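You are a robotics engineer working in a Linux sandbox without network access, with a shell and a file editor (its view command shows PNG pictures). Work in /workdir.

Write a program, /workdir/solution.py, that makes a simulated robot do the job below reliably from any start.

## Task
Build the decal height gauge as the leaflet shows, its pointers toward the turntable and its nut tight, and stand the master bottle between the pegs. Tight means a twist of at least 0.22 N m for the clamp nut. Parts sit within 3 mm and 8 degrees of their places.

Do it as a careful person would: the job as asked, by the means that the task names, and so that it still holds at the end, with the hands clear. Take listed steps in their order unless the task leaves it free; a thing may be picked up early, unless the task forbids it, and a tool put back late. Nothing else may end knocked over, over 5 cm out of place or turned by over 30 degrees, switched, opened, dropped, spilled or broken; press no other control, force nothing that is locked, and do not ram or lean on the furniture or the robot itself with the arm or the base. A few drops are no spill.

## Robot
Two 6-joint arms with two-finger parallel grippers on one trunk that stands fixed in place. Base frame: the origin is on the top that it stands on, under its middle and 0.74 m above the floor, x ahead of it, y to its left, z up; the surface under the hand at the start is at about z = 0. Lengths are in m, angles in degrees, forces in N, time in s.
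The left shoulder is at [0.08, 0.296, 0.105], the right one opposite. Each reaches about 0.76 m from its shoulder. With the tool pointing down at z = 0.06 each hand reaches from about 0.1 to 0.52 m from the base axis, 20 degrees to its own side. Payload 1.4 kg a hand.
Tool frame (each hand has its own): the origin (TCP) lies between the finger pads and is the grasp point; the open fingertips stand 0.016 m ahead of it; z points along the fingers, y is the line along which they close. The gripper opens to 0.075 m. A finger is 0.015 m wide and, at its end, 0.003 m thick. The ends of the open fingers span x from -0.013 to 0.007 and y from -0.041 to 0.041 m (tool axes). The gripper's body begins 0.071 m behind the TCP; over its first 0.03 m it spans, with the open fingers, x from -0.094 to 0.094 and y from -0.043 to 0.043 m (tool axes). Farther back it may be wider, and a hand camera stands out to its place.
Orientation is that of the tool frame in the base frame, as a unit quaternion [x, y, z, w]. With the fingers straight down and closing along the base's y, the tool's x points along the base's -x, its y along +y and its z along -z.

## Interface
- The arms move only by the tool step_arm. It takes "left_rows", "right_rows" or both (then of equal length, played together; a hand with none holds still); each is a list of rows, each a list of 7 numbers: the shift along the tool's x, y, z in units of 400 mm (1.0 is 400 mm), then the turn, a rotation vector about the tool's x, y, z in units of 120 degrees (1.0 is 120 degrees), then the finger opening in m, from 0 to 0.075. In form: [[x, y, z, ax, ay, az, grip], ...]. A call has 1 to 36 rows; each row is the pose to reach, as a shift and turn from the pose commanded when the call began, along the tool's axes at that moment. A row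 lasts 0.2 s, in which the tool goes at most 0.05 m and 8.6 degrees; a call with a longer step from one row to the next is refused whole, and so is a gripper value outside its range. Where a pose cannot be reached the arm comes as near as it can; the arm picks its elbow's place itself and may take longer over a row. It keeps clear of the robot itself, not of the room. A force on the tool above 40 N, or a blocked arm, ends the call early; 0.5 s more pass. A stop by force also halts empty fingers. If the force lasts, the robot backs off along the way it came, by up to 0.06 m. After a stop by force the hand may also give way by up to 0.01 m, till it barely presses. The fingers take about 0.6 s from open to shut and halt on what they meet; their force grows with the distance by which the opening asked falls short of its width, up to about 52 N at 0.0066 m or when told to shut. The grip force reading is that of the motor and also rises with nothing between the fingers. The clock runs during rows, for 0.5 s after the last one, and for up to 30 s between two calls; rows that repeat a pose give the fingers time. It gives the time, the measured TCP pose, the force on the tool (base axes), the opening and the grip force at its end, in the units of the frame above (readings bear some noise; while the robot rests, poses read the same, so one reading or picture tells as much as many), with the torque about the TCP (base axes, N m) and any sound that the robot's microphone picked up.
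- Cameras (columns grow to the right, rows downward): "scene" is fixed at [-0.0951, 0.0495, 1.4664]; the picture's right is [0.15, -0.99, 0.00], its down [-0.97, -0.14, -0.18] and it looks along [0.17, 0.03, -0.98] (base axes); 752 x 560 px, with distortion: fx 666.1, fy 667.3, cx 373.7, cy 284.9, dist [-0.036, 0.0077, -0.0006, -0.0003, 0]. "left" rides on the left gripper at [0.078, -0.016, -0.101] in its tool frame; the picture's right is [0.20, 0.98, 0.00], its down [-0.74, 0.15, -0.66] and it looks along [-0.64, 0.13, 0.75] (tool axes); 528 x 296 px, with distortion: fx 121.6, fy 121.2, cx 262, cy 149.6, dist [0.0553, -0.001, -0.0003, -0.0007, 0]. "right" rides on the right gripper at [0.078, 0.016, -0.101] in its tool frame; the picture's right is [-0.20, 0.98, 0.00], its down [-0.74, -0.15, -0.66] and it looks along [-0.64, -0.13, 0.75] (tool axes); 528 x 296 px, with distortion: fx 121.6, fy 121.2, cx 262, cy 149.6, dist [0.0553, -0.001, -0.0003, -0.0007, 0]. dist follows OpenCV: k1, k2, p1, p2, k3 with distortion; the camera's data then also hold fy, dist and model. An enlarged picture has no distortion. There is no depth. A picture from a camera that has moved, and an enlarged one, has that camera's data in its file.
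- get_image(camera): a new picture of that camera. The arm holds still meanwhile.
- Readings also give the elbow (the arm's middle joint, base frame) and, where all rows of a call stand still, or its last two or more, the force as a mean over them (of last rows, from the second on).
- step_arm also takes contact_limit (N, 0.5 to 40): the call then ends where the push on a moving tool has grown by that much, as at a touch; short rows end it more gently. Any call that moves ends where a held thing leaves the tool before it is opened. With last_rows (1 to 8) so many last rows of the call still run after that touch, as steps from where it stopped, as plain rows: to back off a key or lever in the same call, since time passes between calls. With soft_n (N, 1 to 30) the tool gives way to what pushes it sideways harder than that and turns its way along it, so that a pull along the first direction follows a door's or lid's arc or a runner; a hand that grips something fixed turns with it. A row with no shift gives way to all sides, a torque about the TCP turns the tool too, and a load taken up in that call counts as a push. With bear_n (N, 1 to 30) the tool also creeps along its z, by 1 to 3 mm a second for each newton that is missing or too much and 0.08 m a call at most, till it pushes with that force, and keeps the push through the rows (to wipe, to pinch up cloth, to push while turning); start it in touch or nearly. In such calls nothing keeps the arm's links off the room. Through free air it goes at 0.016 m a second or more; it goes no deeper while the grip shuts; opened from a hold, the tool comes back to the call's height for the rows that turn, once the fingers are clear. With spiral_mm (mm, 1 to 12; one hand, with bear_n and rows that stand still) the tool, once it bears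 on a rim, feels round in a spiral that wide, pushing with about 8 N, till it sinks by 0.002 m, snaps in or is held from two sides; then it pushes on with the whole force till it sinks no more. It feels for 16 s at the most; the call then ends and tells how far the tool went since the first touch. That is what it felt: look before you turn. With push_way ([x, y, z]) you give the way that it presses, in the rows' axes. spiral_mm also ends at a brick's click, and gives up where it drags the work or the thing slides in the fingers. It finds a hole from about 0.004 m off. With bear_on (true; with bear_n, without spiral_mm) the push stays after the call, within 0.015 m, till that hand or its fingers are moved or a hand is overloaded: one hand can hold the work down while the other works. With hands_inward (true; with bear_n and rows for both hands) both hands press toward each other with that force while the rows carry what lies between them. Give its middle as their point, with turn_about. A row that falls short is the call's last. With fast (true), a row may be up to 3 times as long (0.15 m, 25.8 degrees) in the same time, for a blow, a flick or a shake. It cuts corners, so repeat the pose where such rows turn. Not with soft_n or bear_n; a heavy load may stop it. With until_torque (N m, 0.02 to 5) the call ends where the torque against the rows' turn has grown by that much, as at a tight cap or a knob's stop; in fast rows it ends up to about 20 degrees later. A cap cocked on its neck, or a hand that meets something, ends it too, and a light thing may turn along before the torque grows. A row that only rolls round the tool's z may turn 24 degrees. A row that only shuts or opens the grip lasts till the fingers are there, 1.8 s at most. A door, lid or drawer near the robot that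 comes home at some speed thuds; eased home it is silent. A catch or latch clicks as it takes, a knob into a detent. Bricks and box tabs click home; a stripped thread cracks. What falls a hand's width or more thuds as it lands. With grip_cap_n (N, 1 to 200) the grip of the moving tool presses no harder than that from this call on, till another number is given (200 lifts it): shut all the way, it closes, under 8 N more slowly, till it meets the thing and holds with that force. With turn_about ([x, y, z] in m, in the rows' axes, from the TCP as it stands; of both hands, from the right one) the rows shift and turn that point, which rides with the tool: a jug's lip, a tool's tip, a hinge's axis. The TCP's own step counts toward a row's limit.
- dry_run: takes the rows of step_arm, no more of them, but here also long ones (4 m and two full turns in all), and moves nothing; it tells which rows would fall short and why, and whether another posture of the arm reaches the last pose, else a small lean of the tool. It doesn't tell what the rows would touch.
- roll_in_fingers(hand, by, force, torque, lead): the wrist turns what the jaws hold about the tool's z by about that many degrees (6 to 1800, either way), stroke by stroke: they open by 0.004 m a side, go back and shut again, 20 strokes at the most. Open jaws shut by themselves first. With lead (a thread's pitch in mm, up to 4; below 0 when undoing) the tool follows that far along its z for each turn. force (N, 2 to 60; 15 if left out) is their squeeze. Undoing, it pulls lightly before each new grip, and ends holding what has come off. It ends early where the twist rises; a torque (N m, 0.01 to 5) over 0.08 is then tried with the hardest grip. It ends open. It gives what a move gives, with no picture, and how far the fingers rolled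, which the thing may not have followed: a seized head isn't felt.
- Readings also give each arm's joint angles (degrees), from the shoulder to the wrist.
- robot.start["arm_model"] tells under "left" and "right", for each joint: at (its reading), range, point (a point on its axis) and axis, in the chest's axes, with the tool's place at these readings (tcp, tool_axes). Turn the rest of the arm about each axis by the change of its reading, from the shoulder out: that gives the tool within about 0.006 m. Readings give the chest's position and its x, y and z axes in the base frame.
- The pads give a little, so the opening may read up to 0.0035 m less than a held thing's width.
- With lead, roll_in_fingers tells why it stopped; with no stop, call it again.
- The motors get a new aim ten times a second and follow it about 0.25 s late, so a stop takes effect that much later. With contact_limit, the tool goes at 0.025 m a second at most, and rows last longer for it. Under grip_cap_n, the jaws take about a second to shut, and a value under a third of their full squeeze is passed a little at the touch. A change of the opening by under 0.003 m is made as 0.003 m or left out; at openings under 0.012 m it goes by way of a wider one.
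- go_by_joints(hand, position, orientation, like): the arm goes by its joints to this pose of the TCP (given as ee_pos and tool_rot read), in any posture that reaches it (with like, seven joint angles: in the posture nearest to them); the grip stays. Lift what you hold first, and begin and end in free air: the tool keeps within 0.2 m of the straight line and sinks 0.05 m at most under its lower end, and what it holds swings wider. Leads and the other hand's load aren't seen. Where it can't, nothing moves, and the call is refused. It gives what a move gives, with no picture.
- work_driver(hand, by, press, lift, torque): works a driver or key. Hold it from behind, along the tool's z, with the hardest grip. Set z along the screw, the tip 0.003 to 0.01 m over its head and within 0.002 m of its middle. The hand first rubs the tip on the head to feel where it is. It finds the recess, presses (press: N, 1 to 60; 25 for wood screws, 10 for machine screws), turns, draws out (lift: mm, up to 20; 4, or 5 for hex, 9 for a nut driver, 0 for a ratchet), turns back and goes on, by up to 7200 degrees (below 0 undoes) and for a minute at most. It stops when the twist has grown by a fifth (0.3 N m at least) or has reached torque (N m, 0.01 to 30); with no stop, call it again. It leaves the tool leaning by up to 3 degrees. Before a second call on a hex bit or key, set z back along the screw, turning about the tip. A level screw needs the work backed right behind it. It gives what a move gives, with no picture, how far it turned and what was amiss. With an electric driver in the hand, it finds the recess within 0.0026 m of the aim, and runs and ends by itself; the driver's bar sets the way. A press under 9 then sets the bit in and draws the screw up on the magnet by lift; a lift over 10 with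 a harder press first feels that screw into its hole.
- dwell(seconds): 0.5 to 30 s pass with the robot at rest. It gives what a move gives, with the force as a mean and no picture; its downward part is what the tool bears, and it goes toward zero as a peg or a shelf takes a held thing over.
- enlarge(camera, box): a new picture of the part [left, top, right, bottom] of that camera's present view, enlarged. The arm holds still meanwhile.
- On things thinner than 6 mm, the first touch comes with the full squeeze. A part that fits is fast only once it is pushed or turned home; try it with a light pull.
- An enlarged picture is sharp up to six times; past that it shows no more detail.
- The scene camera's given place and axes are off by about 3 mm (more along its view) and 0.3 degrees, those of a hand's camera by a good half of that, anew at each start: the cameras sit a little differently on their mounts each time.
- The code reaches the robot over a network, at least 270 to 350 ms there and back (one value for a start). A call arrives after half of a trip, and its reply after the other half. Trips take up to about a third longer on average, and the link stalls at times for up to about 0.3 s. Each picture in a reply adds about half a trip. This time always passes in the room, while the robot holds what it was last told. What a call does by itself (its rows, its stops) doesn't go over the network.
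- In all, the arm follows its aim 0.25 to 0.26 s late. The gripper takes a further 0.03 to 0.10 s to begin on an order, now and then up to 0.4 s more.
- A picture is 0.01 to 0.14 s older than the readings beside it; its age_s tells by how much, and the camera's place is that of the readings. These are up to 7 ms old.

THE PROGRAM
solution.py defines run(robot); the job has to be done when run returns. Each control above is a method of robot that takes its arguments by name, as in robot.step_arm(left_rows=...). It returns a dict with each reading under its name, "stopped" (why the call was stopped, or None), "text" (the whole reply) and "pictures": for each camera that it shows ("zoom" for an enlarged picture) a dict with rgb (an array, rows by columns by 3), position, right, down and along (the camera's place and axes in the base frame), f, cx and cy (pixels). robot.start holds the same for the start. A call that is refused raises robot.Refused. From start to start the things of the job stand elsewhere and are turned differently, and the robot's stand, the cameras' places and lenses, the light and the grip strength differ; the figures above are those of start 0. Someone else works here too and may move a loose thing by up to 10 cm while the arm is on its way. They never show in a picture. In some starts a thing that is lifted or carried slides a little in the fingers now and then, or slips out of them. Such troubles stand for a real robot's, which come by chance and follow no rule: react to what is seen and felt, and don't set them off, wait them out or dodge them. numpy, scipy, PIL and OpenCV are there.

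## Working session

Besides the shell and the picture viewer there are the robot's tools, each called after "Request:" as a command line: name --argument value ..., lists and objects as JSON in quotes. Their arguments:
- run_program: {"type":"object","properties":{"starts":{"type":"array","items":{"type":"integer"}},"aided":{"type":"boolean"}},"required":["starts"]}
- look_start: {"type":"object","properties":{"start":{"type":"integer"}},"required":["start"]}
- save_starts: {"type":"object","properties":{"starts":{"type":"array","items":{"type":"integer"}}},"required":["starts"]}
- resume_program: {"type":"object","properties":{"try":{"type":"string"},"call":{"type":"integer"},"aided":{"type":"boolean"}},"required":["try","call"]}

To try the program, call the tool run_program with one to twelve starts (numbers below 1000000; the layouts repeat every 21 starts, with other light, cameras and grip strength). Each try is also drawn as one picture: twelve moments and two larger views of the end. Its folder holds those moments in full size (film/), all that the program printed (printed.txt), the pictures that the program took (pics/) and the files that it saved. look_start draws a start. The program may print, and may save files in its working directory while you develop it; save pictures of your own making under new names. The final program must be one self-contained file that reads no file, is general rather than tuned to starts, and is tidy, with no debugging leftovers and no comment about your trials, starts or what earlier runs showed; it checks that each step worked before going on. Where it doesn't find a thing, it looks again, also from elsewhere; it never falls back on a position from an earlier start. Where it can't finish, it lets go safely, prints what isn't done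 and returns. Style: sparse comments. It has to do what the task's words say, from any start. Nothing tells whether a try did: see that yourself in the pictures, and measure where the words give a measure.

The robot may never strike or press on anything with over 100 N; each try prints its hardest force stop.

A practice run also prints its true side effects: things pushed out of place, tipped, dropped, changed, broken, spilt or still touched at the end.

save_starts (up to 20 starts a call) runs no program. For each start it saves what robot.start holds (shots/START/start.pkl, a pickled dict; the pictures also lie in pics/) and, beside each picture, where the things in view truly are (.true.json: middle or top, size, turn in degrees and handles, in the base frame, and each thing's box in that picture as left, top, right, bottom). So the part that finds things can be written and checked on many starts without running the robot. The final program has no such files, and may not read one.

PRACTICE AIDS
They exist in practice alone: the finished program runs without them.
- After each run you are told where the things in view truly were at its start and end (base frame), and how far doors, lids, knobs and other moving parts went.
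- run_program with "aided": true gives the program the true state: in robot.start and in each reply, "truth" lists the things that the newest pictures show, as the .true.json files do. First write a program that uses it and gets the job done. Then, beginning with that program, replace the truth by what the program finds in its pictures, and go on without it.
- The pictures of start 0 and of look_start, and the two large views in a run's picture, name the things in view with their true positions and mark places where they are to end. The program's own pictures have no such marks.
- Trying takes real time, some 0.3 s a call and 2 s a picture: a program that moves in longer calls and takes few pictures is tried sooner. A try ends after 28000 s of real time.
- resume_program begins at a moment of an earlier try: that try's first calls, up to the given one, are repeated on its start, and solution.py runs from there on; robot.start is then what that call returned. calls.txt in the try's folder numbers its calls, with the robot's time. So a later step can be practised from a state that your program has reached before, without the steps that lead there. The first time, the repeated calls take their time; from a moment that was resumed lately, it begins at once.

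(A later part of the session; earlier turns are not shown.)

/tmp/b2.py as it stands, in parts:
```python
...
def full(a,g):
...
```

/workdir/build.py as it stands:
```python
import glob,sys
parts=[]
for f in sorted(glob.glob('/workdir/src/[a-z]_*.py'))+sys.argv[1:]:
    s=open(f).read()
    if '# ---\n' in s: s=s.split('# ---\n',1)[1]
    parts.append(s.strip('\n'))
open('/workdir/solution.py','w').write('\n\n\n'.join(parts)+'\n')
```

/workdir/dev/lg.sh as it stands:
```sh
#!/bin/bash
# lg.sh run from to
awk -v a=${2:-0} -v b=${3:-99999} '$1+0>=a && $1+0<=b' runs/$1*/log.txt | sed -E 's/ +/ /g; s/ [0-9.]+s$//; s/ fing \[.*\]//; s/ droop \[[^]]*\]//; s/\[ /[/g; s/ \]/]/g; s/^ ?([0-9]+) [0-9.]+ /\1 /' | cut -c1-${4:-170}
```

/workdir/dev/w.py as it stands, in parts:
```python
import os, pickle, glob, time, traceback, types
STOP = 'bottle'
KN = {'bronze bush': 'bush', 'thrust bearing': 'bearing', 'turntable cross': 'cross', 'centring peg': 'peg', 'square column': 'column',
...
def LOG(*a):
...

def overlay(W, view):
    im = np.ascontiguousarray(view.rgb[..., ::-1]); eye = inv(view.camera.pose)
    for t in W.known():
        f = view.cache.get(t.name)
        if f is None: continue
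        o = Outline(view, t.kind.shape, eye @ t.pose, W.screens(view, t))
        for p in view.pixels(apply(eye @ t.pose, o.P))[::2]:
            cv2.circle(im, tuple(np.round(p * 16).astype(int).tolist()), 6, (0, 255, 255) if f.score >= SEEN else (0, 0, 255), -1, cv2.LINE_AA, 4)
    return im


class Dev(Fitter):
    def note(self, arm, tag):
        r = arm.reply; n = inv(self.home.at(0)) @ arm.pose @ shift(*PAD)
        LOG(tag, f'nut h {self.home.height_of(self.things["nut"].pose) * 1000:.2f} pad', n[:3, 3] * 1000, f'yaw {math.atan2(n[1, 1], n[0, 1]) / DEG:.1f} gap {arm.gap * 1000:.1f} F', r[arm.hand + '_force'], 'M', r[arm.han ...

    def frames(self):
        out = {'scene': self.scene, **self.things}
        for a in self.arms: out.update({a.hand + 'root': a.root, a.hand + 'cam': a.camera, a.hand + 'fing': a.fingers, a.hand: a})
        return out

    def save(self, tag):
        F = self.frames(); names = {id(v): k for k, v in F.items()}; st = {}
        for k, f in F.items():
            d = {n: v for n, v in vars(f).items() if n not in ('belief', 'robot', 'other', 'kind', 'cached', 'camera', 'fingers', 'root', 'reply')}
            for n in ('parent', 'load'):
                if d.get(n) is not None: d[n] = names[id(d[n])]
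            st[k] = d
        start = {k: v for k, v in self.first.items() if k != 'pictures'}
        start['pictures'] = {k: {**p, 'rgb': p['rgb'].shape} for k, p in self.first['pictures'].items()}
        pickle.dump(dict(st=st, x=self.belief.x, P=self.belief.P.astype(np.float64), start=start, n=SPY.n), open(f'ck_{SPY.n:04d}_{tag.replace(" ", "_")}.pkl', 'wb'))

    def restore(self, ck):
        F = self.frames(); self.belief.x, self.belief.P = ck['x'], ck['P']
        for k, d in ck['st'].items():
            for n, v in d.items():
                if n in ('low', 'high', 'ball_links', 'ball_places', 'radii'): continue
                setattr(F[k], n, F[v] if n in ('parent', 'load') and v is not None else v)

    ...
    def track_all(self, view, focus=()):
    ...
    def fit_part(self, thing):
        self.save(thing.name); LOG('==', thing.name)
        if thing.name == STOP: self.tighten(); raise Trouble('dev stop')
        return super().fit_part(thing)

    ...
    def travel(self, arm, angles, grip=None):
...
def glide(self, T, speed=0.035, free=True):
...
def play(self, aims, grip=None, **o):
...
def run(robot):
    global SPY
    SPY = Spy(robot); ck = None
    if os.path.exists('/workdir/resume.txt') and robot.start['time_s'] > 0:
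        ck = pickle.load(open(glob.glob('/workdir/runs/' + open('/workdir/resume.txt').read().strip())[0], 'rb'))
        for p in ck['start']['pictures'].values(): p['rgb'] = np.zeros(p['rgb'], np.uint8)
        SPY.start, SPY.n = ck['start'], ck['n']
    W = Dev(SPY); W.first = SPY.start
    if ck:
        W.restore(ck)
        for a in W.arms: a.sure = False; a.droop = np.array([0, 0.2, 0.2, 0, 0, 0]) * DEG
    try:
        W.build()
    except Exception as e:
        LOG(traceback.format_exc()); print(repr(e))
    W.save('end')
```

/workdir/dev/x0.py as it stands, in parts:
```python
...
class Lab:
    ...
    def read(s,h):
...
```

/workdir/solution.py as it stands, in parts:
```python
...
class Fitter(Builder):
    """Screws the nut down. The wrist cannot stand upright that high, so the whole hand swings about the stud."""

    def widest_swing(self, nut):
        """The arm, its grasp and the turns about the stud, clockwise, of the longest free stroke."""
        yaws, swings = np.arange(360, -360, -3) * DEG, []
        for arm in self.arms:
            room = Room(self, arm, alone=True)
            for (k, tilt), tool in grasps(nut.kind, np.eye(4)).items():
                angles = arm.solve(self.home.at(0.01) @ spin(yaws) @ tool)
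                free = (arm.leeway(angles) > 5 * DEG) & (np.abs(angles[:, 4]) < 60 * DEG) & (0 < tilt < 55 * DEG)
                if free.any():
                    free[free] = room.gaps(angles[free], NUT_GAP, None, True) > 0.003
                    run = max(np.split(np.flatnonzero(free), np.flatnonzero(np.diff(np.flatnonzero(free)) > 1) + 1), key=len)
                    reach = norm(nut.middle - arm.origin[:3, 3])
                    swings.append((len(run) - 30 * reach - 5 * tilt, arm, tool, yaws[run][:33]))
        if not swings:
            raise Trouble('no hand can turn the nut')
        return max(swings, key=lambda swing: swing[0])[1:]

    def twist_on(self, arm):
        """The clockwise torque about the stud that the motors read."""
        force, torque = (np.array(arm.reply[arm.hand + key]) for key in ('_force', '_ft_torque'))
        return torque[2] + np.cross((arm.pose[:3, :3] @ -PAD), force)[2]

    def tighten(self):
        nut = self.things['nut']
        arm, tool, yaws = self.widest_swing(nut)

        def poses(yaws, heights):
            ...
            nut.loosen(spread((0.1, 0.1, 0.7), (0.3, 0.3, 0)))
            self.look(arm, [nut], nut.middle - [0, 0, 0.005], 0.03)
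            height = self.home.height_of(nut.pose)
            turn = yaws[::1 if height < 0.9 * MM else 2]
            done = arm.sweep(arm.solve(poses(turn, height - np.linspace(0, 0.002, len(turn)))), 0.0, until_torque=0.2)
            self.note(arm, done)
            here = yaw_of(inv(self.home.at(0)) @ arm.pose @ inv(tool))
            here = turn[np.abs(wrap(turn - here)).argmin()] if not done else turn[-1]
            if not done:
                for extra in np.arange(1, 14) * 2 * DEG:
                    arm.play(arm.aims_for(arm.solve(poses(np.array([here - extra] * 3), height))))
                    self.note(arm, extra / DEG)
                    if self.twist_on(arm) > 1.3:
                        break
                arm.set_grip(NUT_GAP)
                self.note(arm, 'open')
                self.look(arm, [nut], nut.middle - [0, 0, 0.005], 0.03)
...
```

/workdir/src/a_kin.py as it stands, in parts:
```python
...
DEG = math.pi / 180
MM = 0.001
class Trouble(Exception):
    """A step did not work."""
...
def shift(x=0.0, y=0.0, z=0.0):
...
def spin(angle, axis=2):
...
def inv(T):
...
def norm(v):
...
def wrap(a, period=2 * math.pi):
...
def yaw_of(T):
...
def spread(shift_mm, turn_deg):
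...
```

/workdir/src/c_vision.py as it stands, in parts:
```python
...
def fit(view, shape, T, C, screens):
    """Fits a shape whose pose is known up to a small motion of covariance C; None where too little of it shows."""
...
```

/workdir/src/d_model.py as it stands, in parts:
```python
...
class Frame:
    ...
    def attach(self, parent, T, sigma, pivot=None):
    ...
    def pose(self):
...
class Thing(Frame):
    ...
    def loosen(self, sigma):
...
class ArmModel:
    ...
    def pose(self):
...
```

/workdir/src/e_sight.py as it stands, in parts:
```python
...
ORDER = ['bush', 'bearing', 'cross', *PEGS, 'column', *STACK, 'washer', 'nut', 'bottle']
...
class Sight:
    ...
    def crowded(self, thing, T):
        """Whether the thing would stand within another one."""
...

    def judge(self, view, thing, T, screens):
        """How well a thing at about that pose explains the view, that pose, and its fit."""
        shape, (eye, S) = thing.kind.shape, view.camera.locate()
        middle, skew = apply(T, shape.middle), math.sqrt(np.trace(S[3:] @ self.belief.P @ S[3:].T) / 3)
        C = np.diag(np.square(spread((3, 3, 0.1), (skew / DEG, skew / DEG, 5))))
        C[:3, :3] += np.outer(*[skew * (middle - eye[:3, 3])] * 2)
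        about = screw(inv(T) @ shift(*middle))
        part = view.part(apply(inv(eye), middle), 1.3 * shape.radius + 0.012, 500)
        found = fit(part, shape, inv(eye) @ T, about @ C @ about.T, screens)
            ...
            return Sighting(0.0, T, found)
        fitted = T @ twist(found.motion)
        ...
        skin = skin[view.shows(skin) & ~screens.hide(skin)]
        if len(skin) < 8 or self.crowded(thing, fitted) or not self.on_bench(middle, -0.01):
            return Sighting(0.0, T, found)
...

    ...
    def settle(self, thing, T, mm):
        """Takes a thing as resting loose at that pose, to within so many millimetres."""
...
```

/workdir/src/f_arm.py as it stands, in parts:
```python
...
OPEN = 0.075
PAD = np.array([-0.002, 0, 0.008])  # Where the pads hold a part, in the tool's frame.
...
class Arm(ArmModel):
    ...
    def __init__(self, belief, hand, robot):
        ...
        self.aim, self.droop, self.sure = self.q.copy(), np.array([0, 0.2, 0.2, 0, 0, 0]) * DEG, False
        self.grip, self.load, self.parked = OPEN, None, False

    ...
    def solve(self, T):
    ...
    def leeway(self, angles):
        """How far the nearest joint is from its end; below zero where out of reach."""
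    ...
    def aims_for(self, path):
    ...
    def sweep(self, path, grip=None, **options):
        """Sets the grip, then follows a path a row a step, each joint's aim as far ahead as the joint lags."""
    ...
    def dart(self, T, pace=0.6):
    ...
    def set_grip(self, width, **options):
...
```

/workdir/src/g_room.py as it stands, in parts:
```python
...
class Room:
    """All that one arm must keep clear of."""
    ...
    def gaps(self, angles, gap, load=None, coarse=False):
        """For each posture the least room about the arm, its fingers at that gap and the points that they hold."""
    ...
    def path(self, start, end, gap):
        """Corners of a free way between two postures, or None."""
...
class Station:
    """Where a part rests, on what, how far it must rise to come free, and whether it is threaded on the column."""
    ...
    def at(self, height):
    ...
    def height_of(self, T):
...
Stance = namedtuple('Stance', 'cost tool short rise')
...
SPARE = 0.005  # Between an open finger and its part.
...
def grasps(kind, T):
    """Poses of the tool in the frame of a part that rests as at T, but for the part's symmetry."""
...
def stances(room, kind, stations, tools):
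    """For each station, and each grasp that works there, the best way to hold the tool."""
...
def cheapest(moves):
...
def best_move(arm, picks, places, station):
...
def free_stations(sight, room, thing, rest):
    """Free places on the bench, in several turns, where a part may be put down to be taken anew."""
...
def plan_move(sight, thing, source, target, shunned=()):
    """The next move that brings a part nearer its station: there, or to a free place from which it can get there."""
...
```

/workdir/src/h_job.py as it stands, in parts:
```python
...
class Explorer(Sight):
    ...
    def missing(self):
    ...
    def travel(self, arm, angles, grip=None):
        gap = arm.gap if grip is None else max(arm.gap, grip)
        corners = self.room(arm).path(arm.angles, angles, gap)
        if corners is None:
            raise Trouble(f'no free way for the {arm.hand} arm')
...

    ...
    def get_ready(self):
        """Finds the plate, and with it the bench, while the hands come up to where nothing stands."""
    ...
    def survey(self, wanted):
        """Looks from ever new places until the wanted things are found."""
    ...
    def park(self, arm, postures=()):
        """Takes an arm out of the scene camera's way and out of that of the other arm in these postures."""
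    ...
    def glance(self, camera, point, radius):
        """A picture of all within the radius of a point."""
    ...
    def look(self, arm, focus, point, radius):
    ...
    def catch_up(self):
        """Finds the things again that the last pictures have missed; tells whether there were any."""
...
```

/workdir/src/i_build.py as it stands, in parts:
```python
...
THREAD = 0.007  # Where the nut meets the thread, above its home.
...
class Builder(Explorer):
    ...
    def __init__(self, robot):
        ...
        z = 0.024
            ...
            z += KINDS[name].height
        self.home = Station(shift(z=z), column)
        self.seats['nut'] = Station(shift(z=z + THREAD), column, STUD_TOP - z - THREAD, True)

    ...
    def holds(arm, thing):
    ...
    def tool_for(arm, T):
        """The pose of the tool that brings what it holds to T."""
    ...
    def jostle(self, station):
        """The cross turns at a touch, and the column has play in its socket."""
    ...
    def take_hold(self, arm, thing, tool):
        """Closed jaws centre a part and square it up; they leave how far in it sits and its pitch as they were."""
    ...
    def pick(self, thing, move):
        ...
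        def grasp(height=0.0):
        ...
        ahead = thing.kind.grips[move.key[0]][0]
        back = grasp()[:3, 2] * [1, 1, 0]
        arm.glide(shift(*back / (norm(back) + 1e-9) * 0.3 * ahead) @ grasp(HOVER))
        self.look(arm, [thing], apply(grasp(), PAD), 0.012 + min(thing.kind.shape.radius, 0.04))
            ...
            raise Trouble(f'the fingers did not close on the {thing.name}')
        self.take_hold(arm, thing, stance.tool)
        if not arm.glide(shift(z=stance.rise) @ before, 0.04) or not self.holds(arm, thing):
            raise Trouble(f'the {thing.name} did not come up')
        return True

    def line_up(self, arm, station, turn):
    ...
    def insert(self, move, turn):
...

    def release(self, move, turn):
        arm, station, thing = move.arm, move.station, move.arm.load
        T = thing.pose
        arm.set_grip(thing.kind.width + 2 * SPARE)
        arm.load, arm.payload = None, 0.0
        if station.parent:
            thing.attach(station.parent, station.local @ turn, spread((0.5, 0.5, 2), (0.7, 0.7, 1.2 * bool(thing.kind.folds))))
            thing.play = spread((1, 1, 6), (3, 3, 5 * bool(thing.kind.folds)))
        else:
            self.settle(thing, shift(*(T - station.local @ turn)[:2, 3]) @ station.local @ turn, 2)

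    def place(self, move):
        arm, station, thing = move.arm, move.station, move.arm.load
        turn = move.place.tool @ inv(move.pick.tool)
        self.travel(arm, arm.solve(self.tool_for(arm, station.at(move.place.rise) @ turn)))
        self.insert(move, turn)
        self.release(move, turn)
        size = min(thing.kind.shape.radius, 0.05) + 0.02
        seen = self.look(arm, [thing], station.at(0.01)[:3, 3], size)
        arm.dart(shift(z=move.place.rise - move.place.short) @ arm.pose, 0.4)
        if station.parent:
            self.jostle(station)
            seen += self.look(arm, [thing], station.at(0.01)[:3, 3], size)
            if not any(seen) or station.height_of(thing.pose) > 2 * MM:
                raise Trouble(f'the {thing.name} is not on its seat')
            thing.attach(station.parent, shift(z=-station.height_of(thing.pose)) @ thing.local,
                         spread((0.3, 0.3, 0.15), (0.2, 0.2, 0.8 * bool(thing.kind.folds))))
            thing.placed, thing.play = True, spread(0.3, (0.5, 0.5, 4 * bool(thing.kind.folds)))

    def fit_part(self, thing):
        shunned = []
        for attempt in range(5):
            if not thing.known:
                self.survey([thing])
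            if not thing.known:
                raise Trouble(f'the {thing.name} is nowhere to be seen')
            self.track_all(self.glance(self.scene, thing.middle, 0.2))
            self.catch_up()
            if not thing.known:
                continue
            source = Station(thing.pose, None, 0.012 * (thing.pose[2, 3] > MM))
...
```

```bash
cd /workdir; cat > src/j_nut.py <<'E'
from i_build import *
# ---
TWIST = 0.42  # N m beyond the joints' friction; well over what counts as tight.
NUT_GAP = 0.052


class Fitter(Builder):
    """Screws the nut down. The wrist cannot stand upright that high, so the whole hand swings about the stud."""

    def widest_swing(self, nut):
        """The arm, its grasp and the turns about the stud, clockwise, of the longest free stroke."""
        yaws, swings = np.arange(360, -360, -6) * DEG, []
        for arm in self.arms:
            room = Room(self, arm, alone=True)
            for (k, tilt), tool in grasps(nut.kind, np.eye(4)).items():
                angles = arm.solve(self.home.at(0.01) @ spin(yaws) @ tool)
                free = (arm.leeway(angles) > 5 * DEG) & (np.abs(angles[:, 4]) < 60 * DEG) & (0 < tilt < 55 * DEG)
                if free.any():
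                    free[free] = room.gaps(angles[free], NUT_GAP, None, True) > 0.003
                steps = np.flatnonzero(free)
                stroke = max(np.split(steps, np.flatnonzero(np.diff(steps) > 1) + 1), key=len)
                if len(stroke) > 7:
                    swings.append((len(stroke) - 15 * norm(nut.middle - arm.origin[:3, 3]) - 3 * tilt, arm, tool, yaws[stroke]))
        if not swings:
            raise Trouble('no hand can turn the nut')
        return max(swings, key=lambda swing: swing[0])[1:]

    @staticmethod
    def twist_on(arm):
        """The clockwise torque about the stud that the motors read."""
        force, torque = (np.array(arm.reply[arm.hand + key]) for key in ('_force', '_ft_torque'))
        return torque[2] - np.cross(arm.pose[:3, :3] @ PAD, force)[2]

    def tighten(self):
        nut, heights, idle = self.things['nut'], [], []
        arm, tool, yaws = self.widest_swing(nut)

        def poses(yaw, above=0.0):
            return self.home.at(self.home.height_of(nut.pose) + above) @ spin(yaw) @ tool @ inv(arm.fingers.local)

        def turned():
            return middle + wrap(yaw_of(inv(self.home.at(0) @ spin(middle)) @ arm.fingers.pose @ inv(tool)))

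        def swing(to, grip, press=0.0, **options):
            shares = np.linspace(0, 1, int(abs(to - turned()) / (6.2 * DEG)) + 2)
            return arm.sweep(arm.solve(poses(turned() + (to - turned()) * shares, -press * shares)), grip, **options)

        def measure():
            nut.loosen(spread((0.1, 0.1, 0.7), (0.3, 0.3, 0)))
            if self.look(arm, [nut], nut.middle - [0, 0, 0.005], 0.03)[0]:
                heights.append(self.home.height_of(nut.pose))

        def inch_on():
            """Turns on in small steps; True once the twist is reached."""
            friction = np.clip(np.median(idle), 0.08, 0.25) if idle else 0.15
            for yaw in np.arange(turned() - 4 * DEG, yaws[-1], -4 * DEG):
                arm.play(arm.aims_for(arm.solve(poses(np.full(2, yaw)))))
                if self.twist_on(arm) > friction + TWIST:
                    return True
            return False

        middle = yaws.mean()
        self.park(arm.other, arm.solve(poses(yaws[::3], 0.02)))
        self.travel(arm, arm.solve(poses(middle, 0.025)), NUT_GAP)
        self.look(arm, [nut], nut.middle, 0.05)
        arm.exit = poses(middle, 0.025)
        arm.glide(poses(middle))
        for stroke in range(20 + int(4 * math.pi * THREAD / 0.00125 / np.ptp(yaws))):
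            swing(yaws[0], NUT_GAP)
            measure()
            stalled = len(heights) > 3 and heights[-4] - heights[-1] < 0.3 * MM
            free = swing(yaws[-1], 0.0, 0.005 if stalled else 0.002, until_torque=0.25)
            if not self.holds(arm, nut):
                raise Trouble('the fingers missed the nut')
            if free:
                idle.append(self.twist_on(arm))
            elif inch_on():
                if self.home.height_of(nut.pose) < 1.5 * MM:
                    break
                swing(yaws[0], 0.0)
        else:
            raise Trouble('the nut does not come tight')
        twist = self.twist_on(arm)
        # Tightening drags the column and its pointers to the end of their play; this brings them back.
        swing(turned() + 4.5 * DEG, 0.0)
        arm.set_grip(NUT_GAP)
        swing(middle, NUT_GAP)
        self.leave(arm)
        self.tight = True
        print(f'nut tightened; the motors read {twist:.2f} N m')

    def clamp(self):
        for attempt in range(3):
            try:
                return self.tighten()
            except Trouble as trouble:
                print(trouble)
                for arm in self.arms:
                    if arm.exit is not None:
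                        arm.set_grip(NUT_GAP)
                        self.leave(arm)
        raise Trouble('the nut could not be tightened')

    def build(self):
        if not self.plate.known:
            self.get_ready()
            self.survey([self.things[name] for name in ORDER + ['leaflet']])
        for name in ORDER:
            if name == 'bottle' and not self.tight:
                self.clamp()
            if not self.things[name].placed:
                self.fit_part(self.things[name])

    def stand_back(self):
        for arm in self.arms:
            try:
                self.leave(arm)
                if arm.load:
                    self.put_down(arm)
            except Trouble as trouble:
                print(trouble)
            if not arm.load and self.plate.known:
                self.park(arm)


def run(robot):
    fitter = Fitter(robot)
    try:
        fitter.build()
    except (Trouble, robot.Refused) as trouble:
        print(trouble)
    fitter.stand_back()
    undone = [name for name in ORDER if not fitter.things[name].placed] + ['tightening the nut'] * (not fitter.tight)
    print('not done: ' + ', '.join(undone) if undone else 'done')
E
python - <<'E'
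p='src/i_build.py'; s=open(p).read()
a=s.index("    def release(self")
s=s[:a]+'''    def release(self, move, turn):
        arm, station, thing = move.arm, move.station, move.arm.load
        T = thing.pose
        arm.set_grip(thing.kind.width + 2 * SPARE)
        arm.load, arm.payload = None, 0.0
        if station.parent:
            self.put_on(thing, station, station.local @ turn)
        else:
            self.settle(thing, shift(*(T - station.local @ turn)[:2, 3]) @ station.local @ turn, 2)

    @staticmethod
    def put_on(thing, station, local):
        turnable = bool(thing.kind.folds)
        thing.attach(station.parent, local, spread((0.5, 0.5, 2), (0.7, 0.7, 1.2 * turnable)))
        thing.known, thing.misses, thing.play = True, 0, spread((1, 1, 6), (3, 3, 5 * turnable))

    def leave(self, arm):
        """Takes a hand straight back to where it left the free air."""
        if arm.exit is not None:
            way_out, arm.exit = arm.exit, None
            arm.glide(way_out, free=False) if arm.load else arm.dart(way_out, 0.4)

    def check_seat(self, arm, thing, seen=()):
        """Looks whether a part that was let go at its seat sits there; else, how far it got."""
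        station, turnable = self.seats[thing.name], bool(thing.kind.folds)
        size = min(thing.kind.shape.radius, 0.05) + 0.02
        self.jostle(station)
        if not any([*seen, *self.look(arm, [thing], station.at(0.01)[:3, 3], size)]):
            self.look_along(arm, thing, station)
        height = station.height_of(thing.pose)
        if height > 2 * MM or norm((inv(station.at(0)) @ thing.pose)[:2, 2]) > 6 * DEG:
            raise Trouble(f'the {thing.name} is not on its seat')
        thing.attach(station.parent, shift(z=-height * (thing.name != 'nut')) @ thing.local,
                     spread((0.3, 0.3, 0.15), (0.2, 0.2, 0.8 * turnable)))
        thing.placed, thing.play = True, spread(0.3, (0.5, 0.5, 4 * turnable))

    def look_along(self, arm, thing, station):
        """Searches the whole way onto a station for a part that may have stuck there."""
        rest = shift(z=-station.height_of(thing.pose)) @ thing.pose
        view = self.glance(arm.camera, station.at(station.depth / 2)[:3, 3], 0.03 + station.depth / 2 + thing.kind.height)
        thing.known = False
        self.track_all(view)
        screens = self.screens(view, thing)
        best = max((self.judge(view, thing, shift(z=z) @ rest, screens, True) for z in np.arange(0, station.depth + 0.004, 0.004)),
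                   key=lambda sighting: sighting.score)
        if best.score < 0.4:
            self.settle(thing, rest, 30)
            thing.misses = 1
            raise Trouble(f'the {thing.name} is not at its seat')
        self.put_on(thing, station, inv(station.parent.pose) @ best.pose @ twist(best.fit.motion))

    def place(self, move):
        arm, station, thing = move.arm, move.station, move.arm.load
        turn = move.place.tool @ inv(move.pick.tool)
        aside = self.plate.pose[:3, 0] * 0.02 * (station is self.seats['bottle'])
        self.travel(arm, arm.solve(self.tool_for(arm, shift(*aside) @ station.at(move.place.rise) @ turn)))
        try:
            self.insert(move, turn)
        finally:
            arm.exit = shift(z=move.place.rise - station.height_of(thing.pose)) @ arm.pose
        self.release(move, turn)
        seen = self.look(arm, [thing], station.at(0.01)[:3, 3], min(thing.kind.shape.radius, 0.05) + 0.02)
        self.leave(arm)
        if station.parent:
            self.check_seat(arm, thing, seen)

    def put_down(self, arm):
        """Puts what a hand holds on a free place of the bench."""
        thing, room, moves = arm.load, self.room(arm), []
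        held = Stance(0.0, inv(thing.local), 0.0, 0.0)
        for rest in thing.kind.rests:
            stations = free_stations(self, room, thing, rest)
            for station, places in zip(stations, stances(room, thing.kind, stations, {(0, 0): held.tool})):
                move = best_move(arm, {(0, 0): held}, places, station)
                moves.append(move._replace(cost=move.cost + 5 * (rest[2, 2] < 0.9)))
        if cheapest(moves).cost == math.inf:
            raise Trouble(f'no place to put the {thing.name} down')
        self.place(cheapest(moves))

    def regain(self, arm):
        """After a mishap: gets the hand free and finds out what became of the part that it held."""
        thing = arm.load
        if thing is None or self.holds(arm, thing):
            return self.leave(arm)
        station, T = self.seats[thing.name], thing.pose
        arm.load, arm.payload = None, 0.0
        arm.set_grip(thing.kind.width + 2 * SPARE)
        self.settle(thing, T, 30)
        self.leave(arm)
        if norm((T - station.at(0))[:2, 3]) < 0.008:
            self.put_on(thing, station, inv(station.parent.pose) @ shift(z=-station.height_of(T)) @ T)
            self.check_seat(arm, thing)
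        else:
            thing.misses = 1

    def find_again(self, thing):
        """Makes sure that a part, and all that stands tall, is where it is believed to be."""
        self.catch_up()
        for other in {thing.name: thing, 'bottle': self.things['bottle']}.values():
            if other.known:
                self.track_all(self.glance(self.scene, other.middle, 0.2))
        self.catch_up()
        self.survey([other for other in self.missing() if other is thing or other.kind.height > 0.03])
        if not thing.known:
            raise Trouble(f'the {thing.name} is nowhere to be seen')

    def move_part(self, thing, shunned):
        self.find_again(thing)
        seat = self.seats[thing.name]
        depth = seat.depth - seat.height_of(thing.pose) if thing.parent else 0.012 * (thing.pose[2, 3] > MM)
        source = Station(thing.pose, None, max(depth, 0.0))
        move = plan_move(self, thing, source, seat, shunned)
        ends = source.at(move.pick.rise) @ move.pick.tool, move.station.at(move.place.rise) @ move.place.tool
        shunned.append(move)
        self.park(move.arm.other, np.linspace(*move.arm.solve(np.array(ends)), 4))
        if self.pick(thing, move):
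            self.place(move)
        shunned.pop()

    def fit_part(self, thing):
        shunned, mishap = [], False
        for attempt in range(14):
            try:
                for arm in self.arms if mishap else ():
                    self.regain(arm)
                    if arm.load:
                        self.put_down(arm)
                mishap = False
                if not thing.placed:
                    self.move_part(thing, shunned)
            except Trouble as trouble:
                print(trouble)
                mishap = True
            if thing.placed:
                return
        raise Trouble(f'the {thing.name} could not be fitted')
'''
s=s.replace("""        back = grasp()[:3, 2] * [1, 1, 0]
""","""        back, arm.exit = grasp()[:3, 2] * [1, 1, 0], grasp(stance.rise)
""")
s=s.replace("""        self.take_hold(arm, thing, stance.tool)
        if not arm.glide(shift(z=stance.rise) @ before, 0.04) or not self.holds(arm, thing):
            raise Trouble(f'the {thing.name} did not come up')
""","""        self.take_hold(arm, thing, stance.tool)
        if not arm.glide(shift(z=stance.rise) @ before, 0.04) or not self.holds(arm, thing):
            raise Trouble(f'the {thing.name} did not come up')
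        arm.exit = None
""")
s=s.replace("        self.home = Station(shift(z=z), column)","        self.home, self.tight = Station(shift(z=z), column), False")
open(p,'w').write(s)

p='src/f_arm.py'; s=open(p).read()
s=s.replace("self.grip, self.load, self.parked = OPEN, None, False","self.grip, self.load, self.parked, self.exit = OPEN, None, False, None")
open(p,'w').write(s)

p='src/h_job.py'; s=open(p).read()
s=s.replace("        corners = self.room(arm).path(arm.angles, angles, gap)\n","        corners = self.room(arm).path(arm.angles, angles, gap) if arm.leeway(angles) > -DEG else None\n")
open(p,'w').write(s)

p='src/e_sight.py'; s=open(p).read()
s=s.replace("def judge(self, view, thing, T, screens):","def judge(self, view, thing, T, screens, stuck=False):")
s=s.replace("C = np.diag(np.square(spread((3, 3, 0.1), (skew / DEG, skew / DEG, 5))))","C = np.diag(np.square(spread((1, 1, 2), 5) if stuck else spread((3, 3, 0.1), (skew / DEG, skew / DEG, 5))))")
s=s.replace("if len(skin) < 8 or self.crowded(thing, fitted) or","if len(skin) < 8 or (self.crowded(thing, fitted) and not stuck) or")
open(p,'w').write(s)

p='dev/w.py'; s=open(p).read()
a=s.index("    def note(self"); b=s.index("    def frames(self")
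s=s[:a]+'''    def twist_on(self, arm):
        r = arm.reply; n = inv(self.home.at(0)) @ arm.pose @ shift(*PAD); tw = Fitter.twist_on(arm)
        LOG(f'  nut h {self.home.height_of(self.things["nut"].pose) * 1000:.2f} pad', n[:3, 3] * 1000, f'yaw {math.atan2(n[1, 1], n[0, 1]) / DEG:.1f} gap {arm.gap * 1000:.1f} tw {tw:.2f}')
        return tw

    def clamp(self):
        self.save('clamp'); LOG('== clamp'); super().clamp()

'''+s[b:]
s=s.replace("if thing.name == STOP: self.tighten(); raise Trouble('dev stop')","if thing.name == STOP: raise Trouble('dev stop')")
s=s.replace("STOP = 'bottle'","STOP = None")
s=s.replace("st=st, x=","st=st, tight=self.tight, x=").replace("F = self.frames(); self.belief.x,","self.tight = ck.get('tight', False); F = self.frames(); self.belief.x,")
s=s.replace("def overlay(","_print = print\ndef print(*a, **k):\n    _print(*a, **k)\n    if not k: LOG('** ', *a)\n\n\ndef overlay(")
s=s.replace("""        W.build()
    except Exception as e:
        LOG(traceback.format_exc()); print(repr(e))
    W.save('end')""","""        W.build(); print('DONE')
    except Exception as e:
        LOG(traceback.format_exc()); print(repr(e))
    W.save('end')
    W.stand_back()""")
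open(p,'w').write(s)
E
python build.py dev/w.py; ls runs/023_start13/ck*; echo '023_start13/ck_0487*' > resume.txt
```

```text
runs/023_start13/ck_0467_nut.pkl
runs/023_start13/ck_0487_bottle.pkl
runs/023_start13/ck_0577_end.pkl
```

Request:
resume_program --try "023_start13" --call 487 --aided true

```text
start 13: the program ran to its end; ended at 1270 s after 101 calls; force stops 0; side effects: none; picture: runs/024_start13/film.png
truly, at the start (base frame, m): bronze bush middle [0.209, 0.357, 0.011], turned -165.0 degrees; thrust bearing middle [0.248, 0.425, 0.006], turned -18.0 degrees; turntable cross middle [0.181, 0.619, 0.007], turned 122.0 degrees; centring peg middle [0.38, 0.603, 0.017], turned -90.0 degrees; centring peg middle [0.38, 0.558, 0.017], turned -90.0 degrees; centring peg middle [0.38, 0.513, 0.017], turned -90.0 degrees; centring peg middle [0.352, 0.404, 0.014], turned -121.0 degrees; square column middle [0.176, 0.098, 0.103], turned -170.0 degrees; yellow spacer middle [0.322, -0.174, 0.008], turned 46.0 degrees; yellow pointer middle [0.285, -0.016, 0.006], turned -170.0 degrees; green spacer middle [0.49, 0.102, 0.014], turned -57.0 degrees; green pointer middle [0.267, -0.121, 0.006], turned -172.0 degrees; orange spacer middle [0.425, -0.143, 0.023], turned 39.0 degrees; orange pointer middle [0.323, 0.062, 0.006], turned -121.0 degrees; purple spacer middle [0.475, 0.054, 0.01], turned -85.0 degrees; purple pointer middle [0.325, -0.069, 0.006], turned -180.0 degrees
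truly, at the end (base frame, m): turntable cross middle [0.296, 0.27, 0.03], turned 90.0 degrees; centring peg middle [0.326, 0.3, 0.039], turned -135.0 degrees; centring peg middle [0.266, 0.24, 0.039], turned -151.0 degrees; centring peg middle [0.326, 0.24, 0.039], turned -135.0 degrees; centring peg middle [0.266, 0.301, 0.039], turned -136.0 degrees; square column middle [0.295, 0.162, 0.116], turned -88.0 degrees; yellow spacer middle [0.295, 0.162, 0.045], turned 81.0 degrees; yellow pointer middle [0.294, 0.186, 0.059], turned -88.0 degrees; green spacer middle [0.295, 0.162, 0.079], turned -53.0 degrees; green pointer middle [0.294, 0.186, 0.099], turned -88.0 degrees; orange spacer middle [0.296, 0.162, 0.128], turned 72.0 degrees; orange pointer middle [0.295, 0.186, 0.156], turned -89.0 degrees; purple spacer middle [0.295, 0.162, 0.172], turned -85.0 degrees; purple pointer middle [0.296, 0.187, 0.188], turned -92.0 degrees; thick washer middle [0.295, 0.162, 0.198], turned 78.0 degrees; master bottle middle [0.296, 0.269, 0.141], turned -62.0 degrees
nut tightened; the motors read 0.54 N m
DONE
```

```bash
cd /workdir; dev/lg.sh 024_start13 548 700 200 | grep -v ' see .*nut 0' | head -70
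```

```text
548 nut h 0.34 pad [-0.9 0.3 16.4] yaw -83.0 gap 34.0 tw 0.08
551 nut h -0.10 pad [-1.5 1.5 16.1] yaw -83.3 gap 34.8 tw 0.20
554 !! step_arm stopped in row 12 (left hand): the torque grew by the amount asked; the commanded pose is now the measured one []
555 nut h -0.30 pad [0.5 -0.6 16.2] yaw -28.6 gap 34.0 tw 0.40
556 nut h -0.30 pad [0.9 -0.2 16.2] yaw -32.3 gap 34.0 tw 0.45
557 nut h -0.30 pad [1.2 0.3 15.8] yaw -36.0 gap 34.0 tw 0.54
557 nut h -0.30 pad [1.2 0.3 15.8] yaw -36.0 gap 34.0 tw 0.54
561 ** nut tightened; the motors read 0.54 N m
561 == bottle
562 see scene z2.8 plate 0.85/0.1
562 pick left grip 0 tilt 35 cost 0.6 short 0 
564 travel left [6.7 7.9 -15.7 61.7 -5.7 0.2]
565 see left z1.8 bottle 0.79/0.7 e=[-5. 3.7 -0.7]t0
566 see left z2.9 bottle 0.63/0.6 e=[-5. 3.7 -0.7]t0
567 glide err [-0.1 -0.5 -0.1] 0.2 pay 0.0 F [1.1, 0.2, 0.4]
568 see left z3.2 bottle 0.63/0.6 e=[-5. 3.7 -0.7]t0
569 glide err [0.7 -0.6 1.1] 0.2 pay 0.0 F [1.8, 0.1, -0.5]
570 glide err [0. 0. 0.3] 0.1 pay 0.0 F [0.8, -0.6, 0.6]
571 held gap 33.7 off [0.3 0. 0.2] [0. 0.1 0.]
572 glide err [-1.7 -0.1 -8.] 1.7 pay 3.7 F [-0.3, -0.6, -6.8]
573 travel left [0.3 -21. -1.8 77.2 -3.1 -4.6]
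574 see left z1.5 plate 0.84/0.1; cross 0.72/0.0 e=[-5. 2.6 0.]y0.4t0; bottle 0.84/0.9 e=[-7.9 2.2 1.2]t1
575 see left z2.0 plate 0.84/0.1; cross 0.80/0.0 e=[-5. 2.7 0.]y0.4t0; bottle 0.79/0.8 e=[-8.5 2.3 1.1]t1
576 glide err [-1.1 -0.3 0.4] 0.3 pay 4.0 F [-0.4, 0.4, -6.1]
577 see left z1.3 plate 0.88/0.1; bottle 0.91/0.8 e=[-6. 1.7 0.3]t1
578 see left z2.0 plate 0.88/0.1; cross 0.76/0.0 e=[-5. 2.7 0.]y0.4t0; bottle 0.82/0.8 e=[-6.2 1.6 0.4]t1
579 glide err [0.3 0.3 0.9] 0.2 pay 4.0 F [-0.3, -0.1, -5.5]
580 see left z1.3 plate 0.88/0.1; bottle 0.90/0.8 e=[-6.7 2.2 1.]t1
581 see left z2.0 plate 0.88/0.1; cross 0.79/0.0 e=[-5. 2.7 0.1]y0.4t0; bottle 0.82/0.9 e=[-6.8 2. 1.]t1
582 sink to 10.0: from [0.2 -0.7 20.9] [-0.2 -0. 0.1] got [-0.9 -2.2 10.9] [-0.3 -0.1 -0.3] True F [0.5, -0.1, -3.4]
583 sink to -1.5: from [-0.9 -2.2 10.9] [-0.3 -0.1 -0.3] got [-1. -1.7 1.1] [-0.3 -0.3 -0.2] True F [-0.9, 0.6, -5.1]
585 see left z2.0 plate 0.83/0.0; bottle 0.79/0.8 e=[-5.2 3.5 0.3]t0
587 see left z2.2 plate 0.85/0.1; bottle 0.78/0.8 e=[-5.3 3.5 0.4]t0
587 ** DONE
588 travel left [1.1 17.8 -27.5 19.1 -1.9 -4.8]
```

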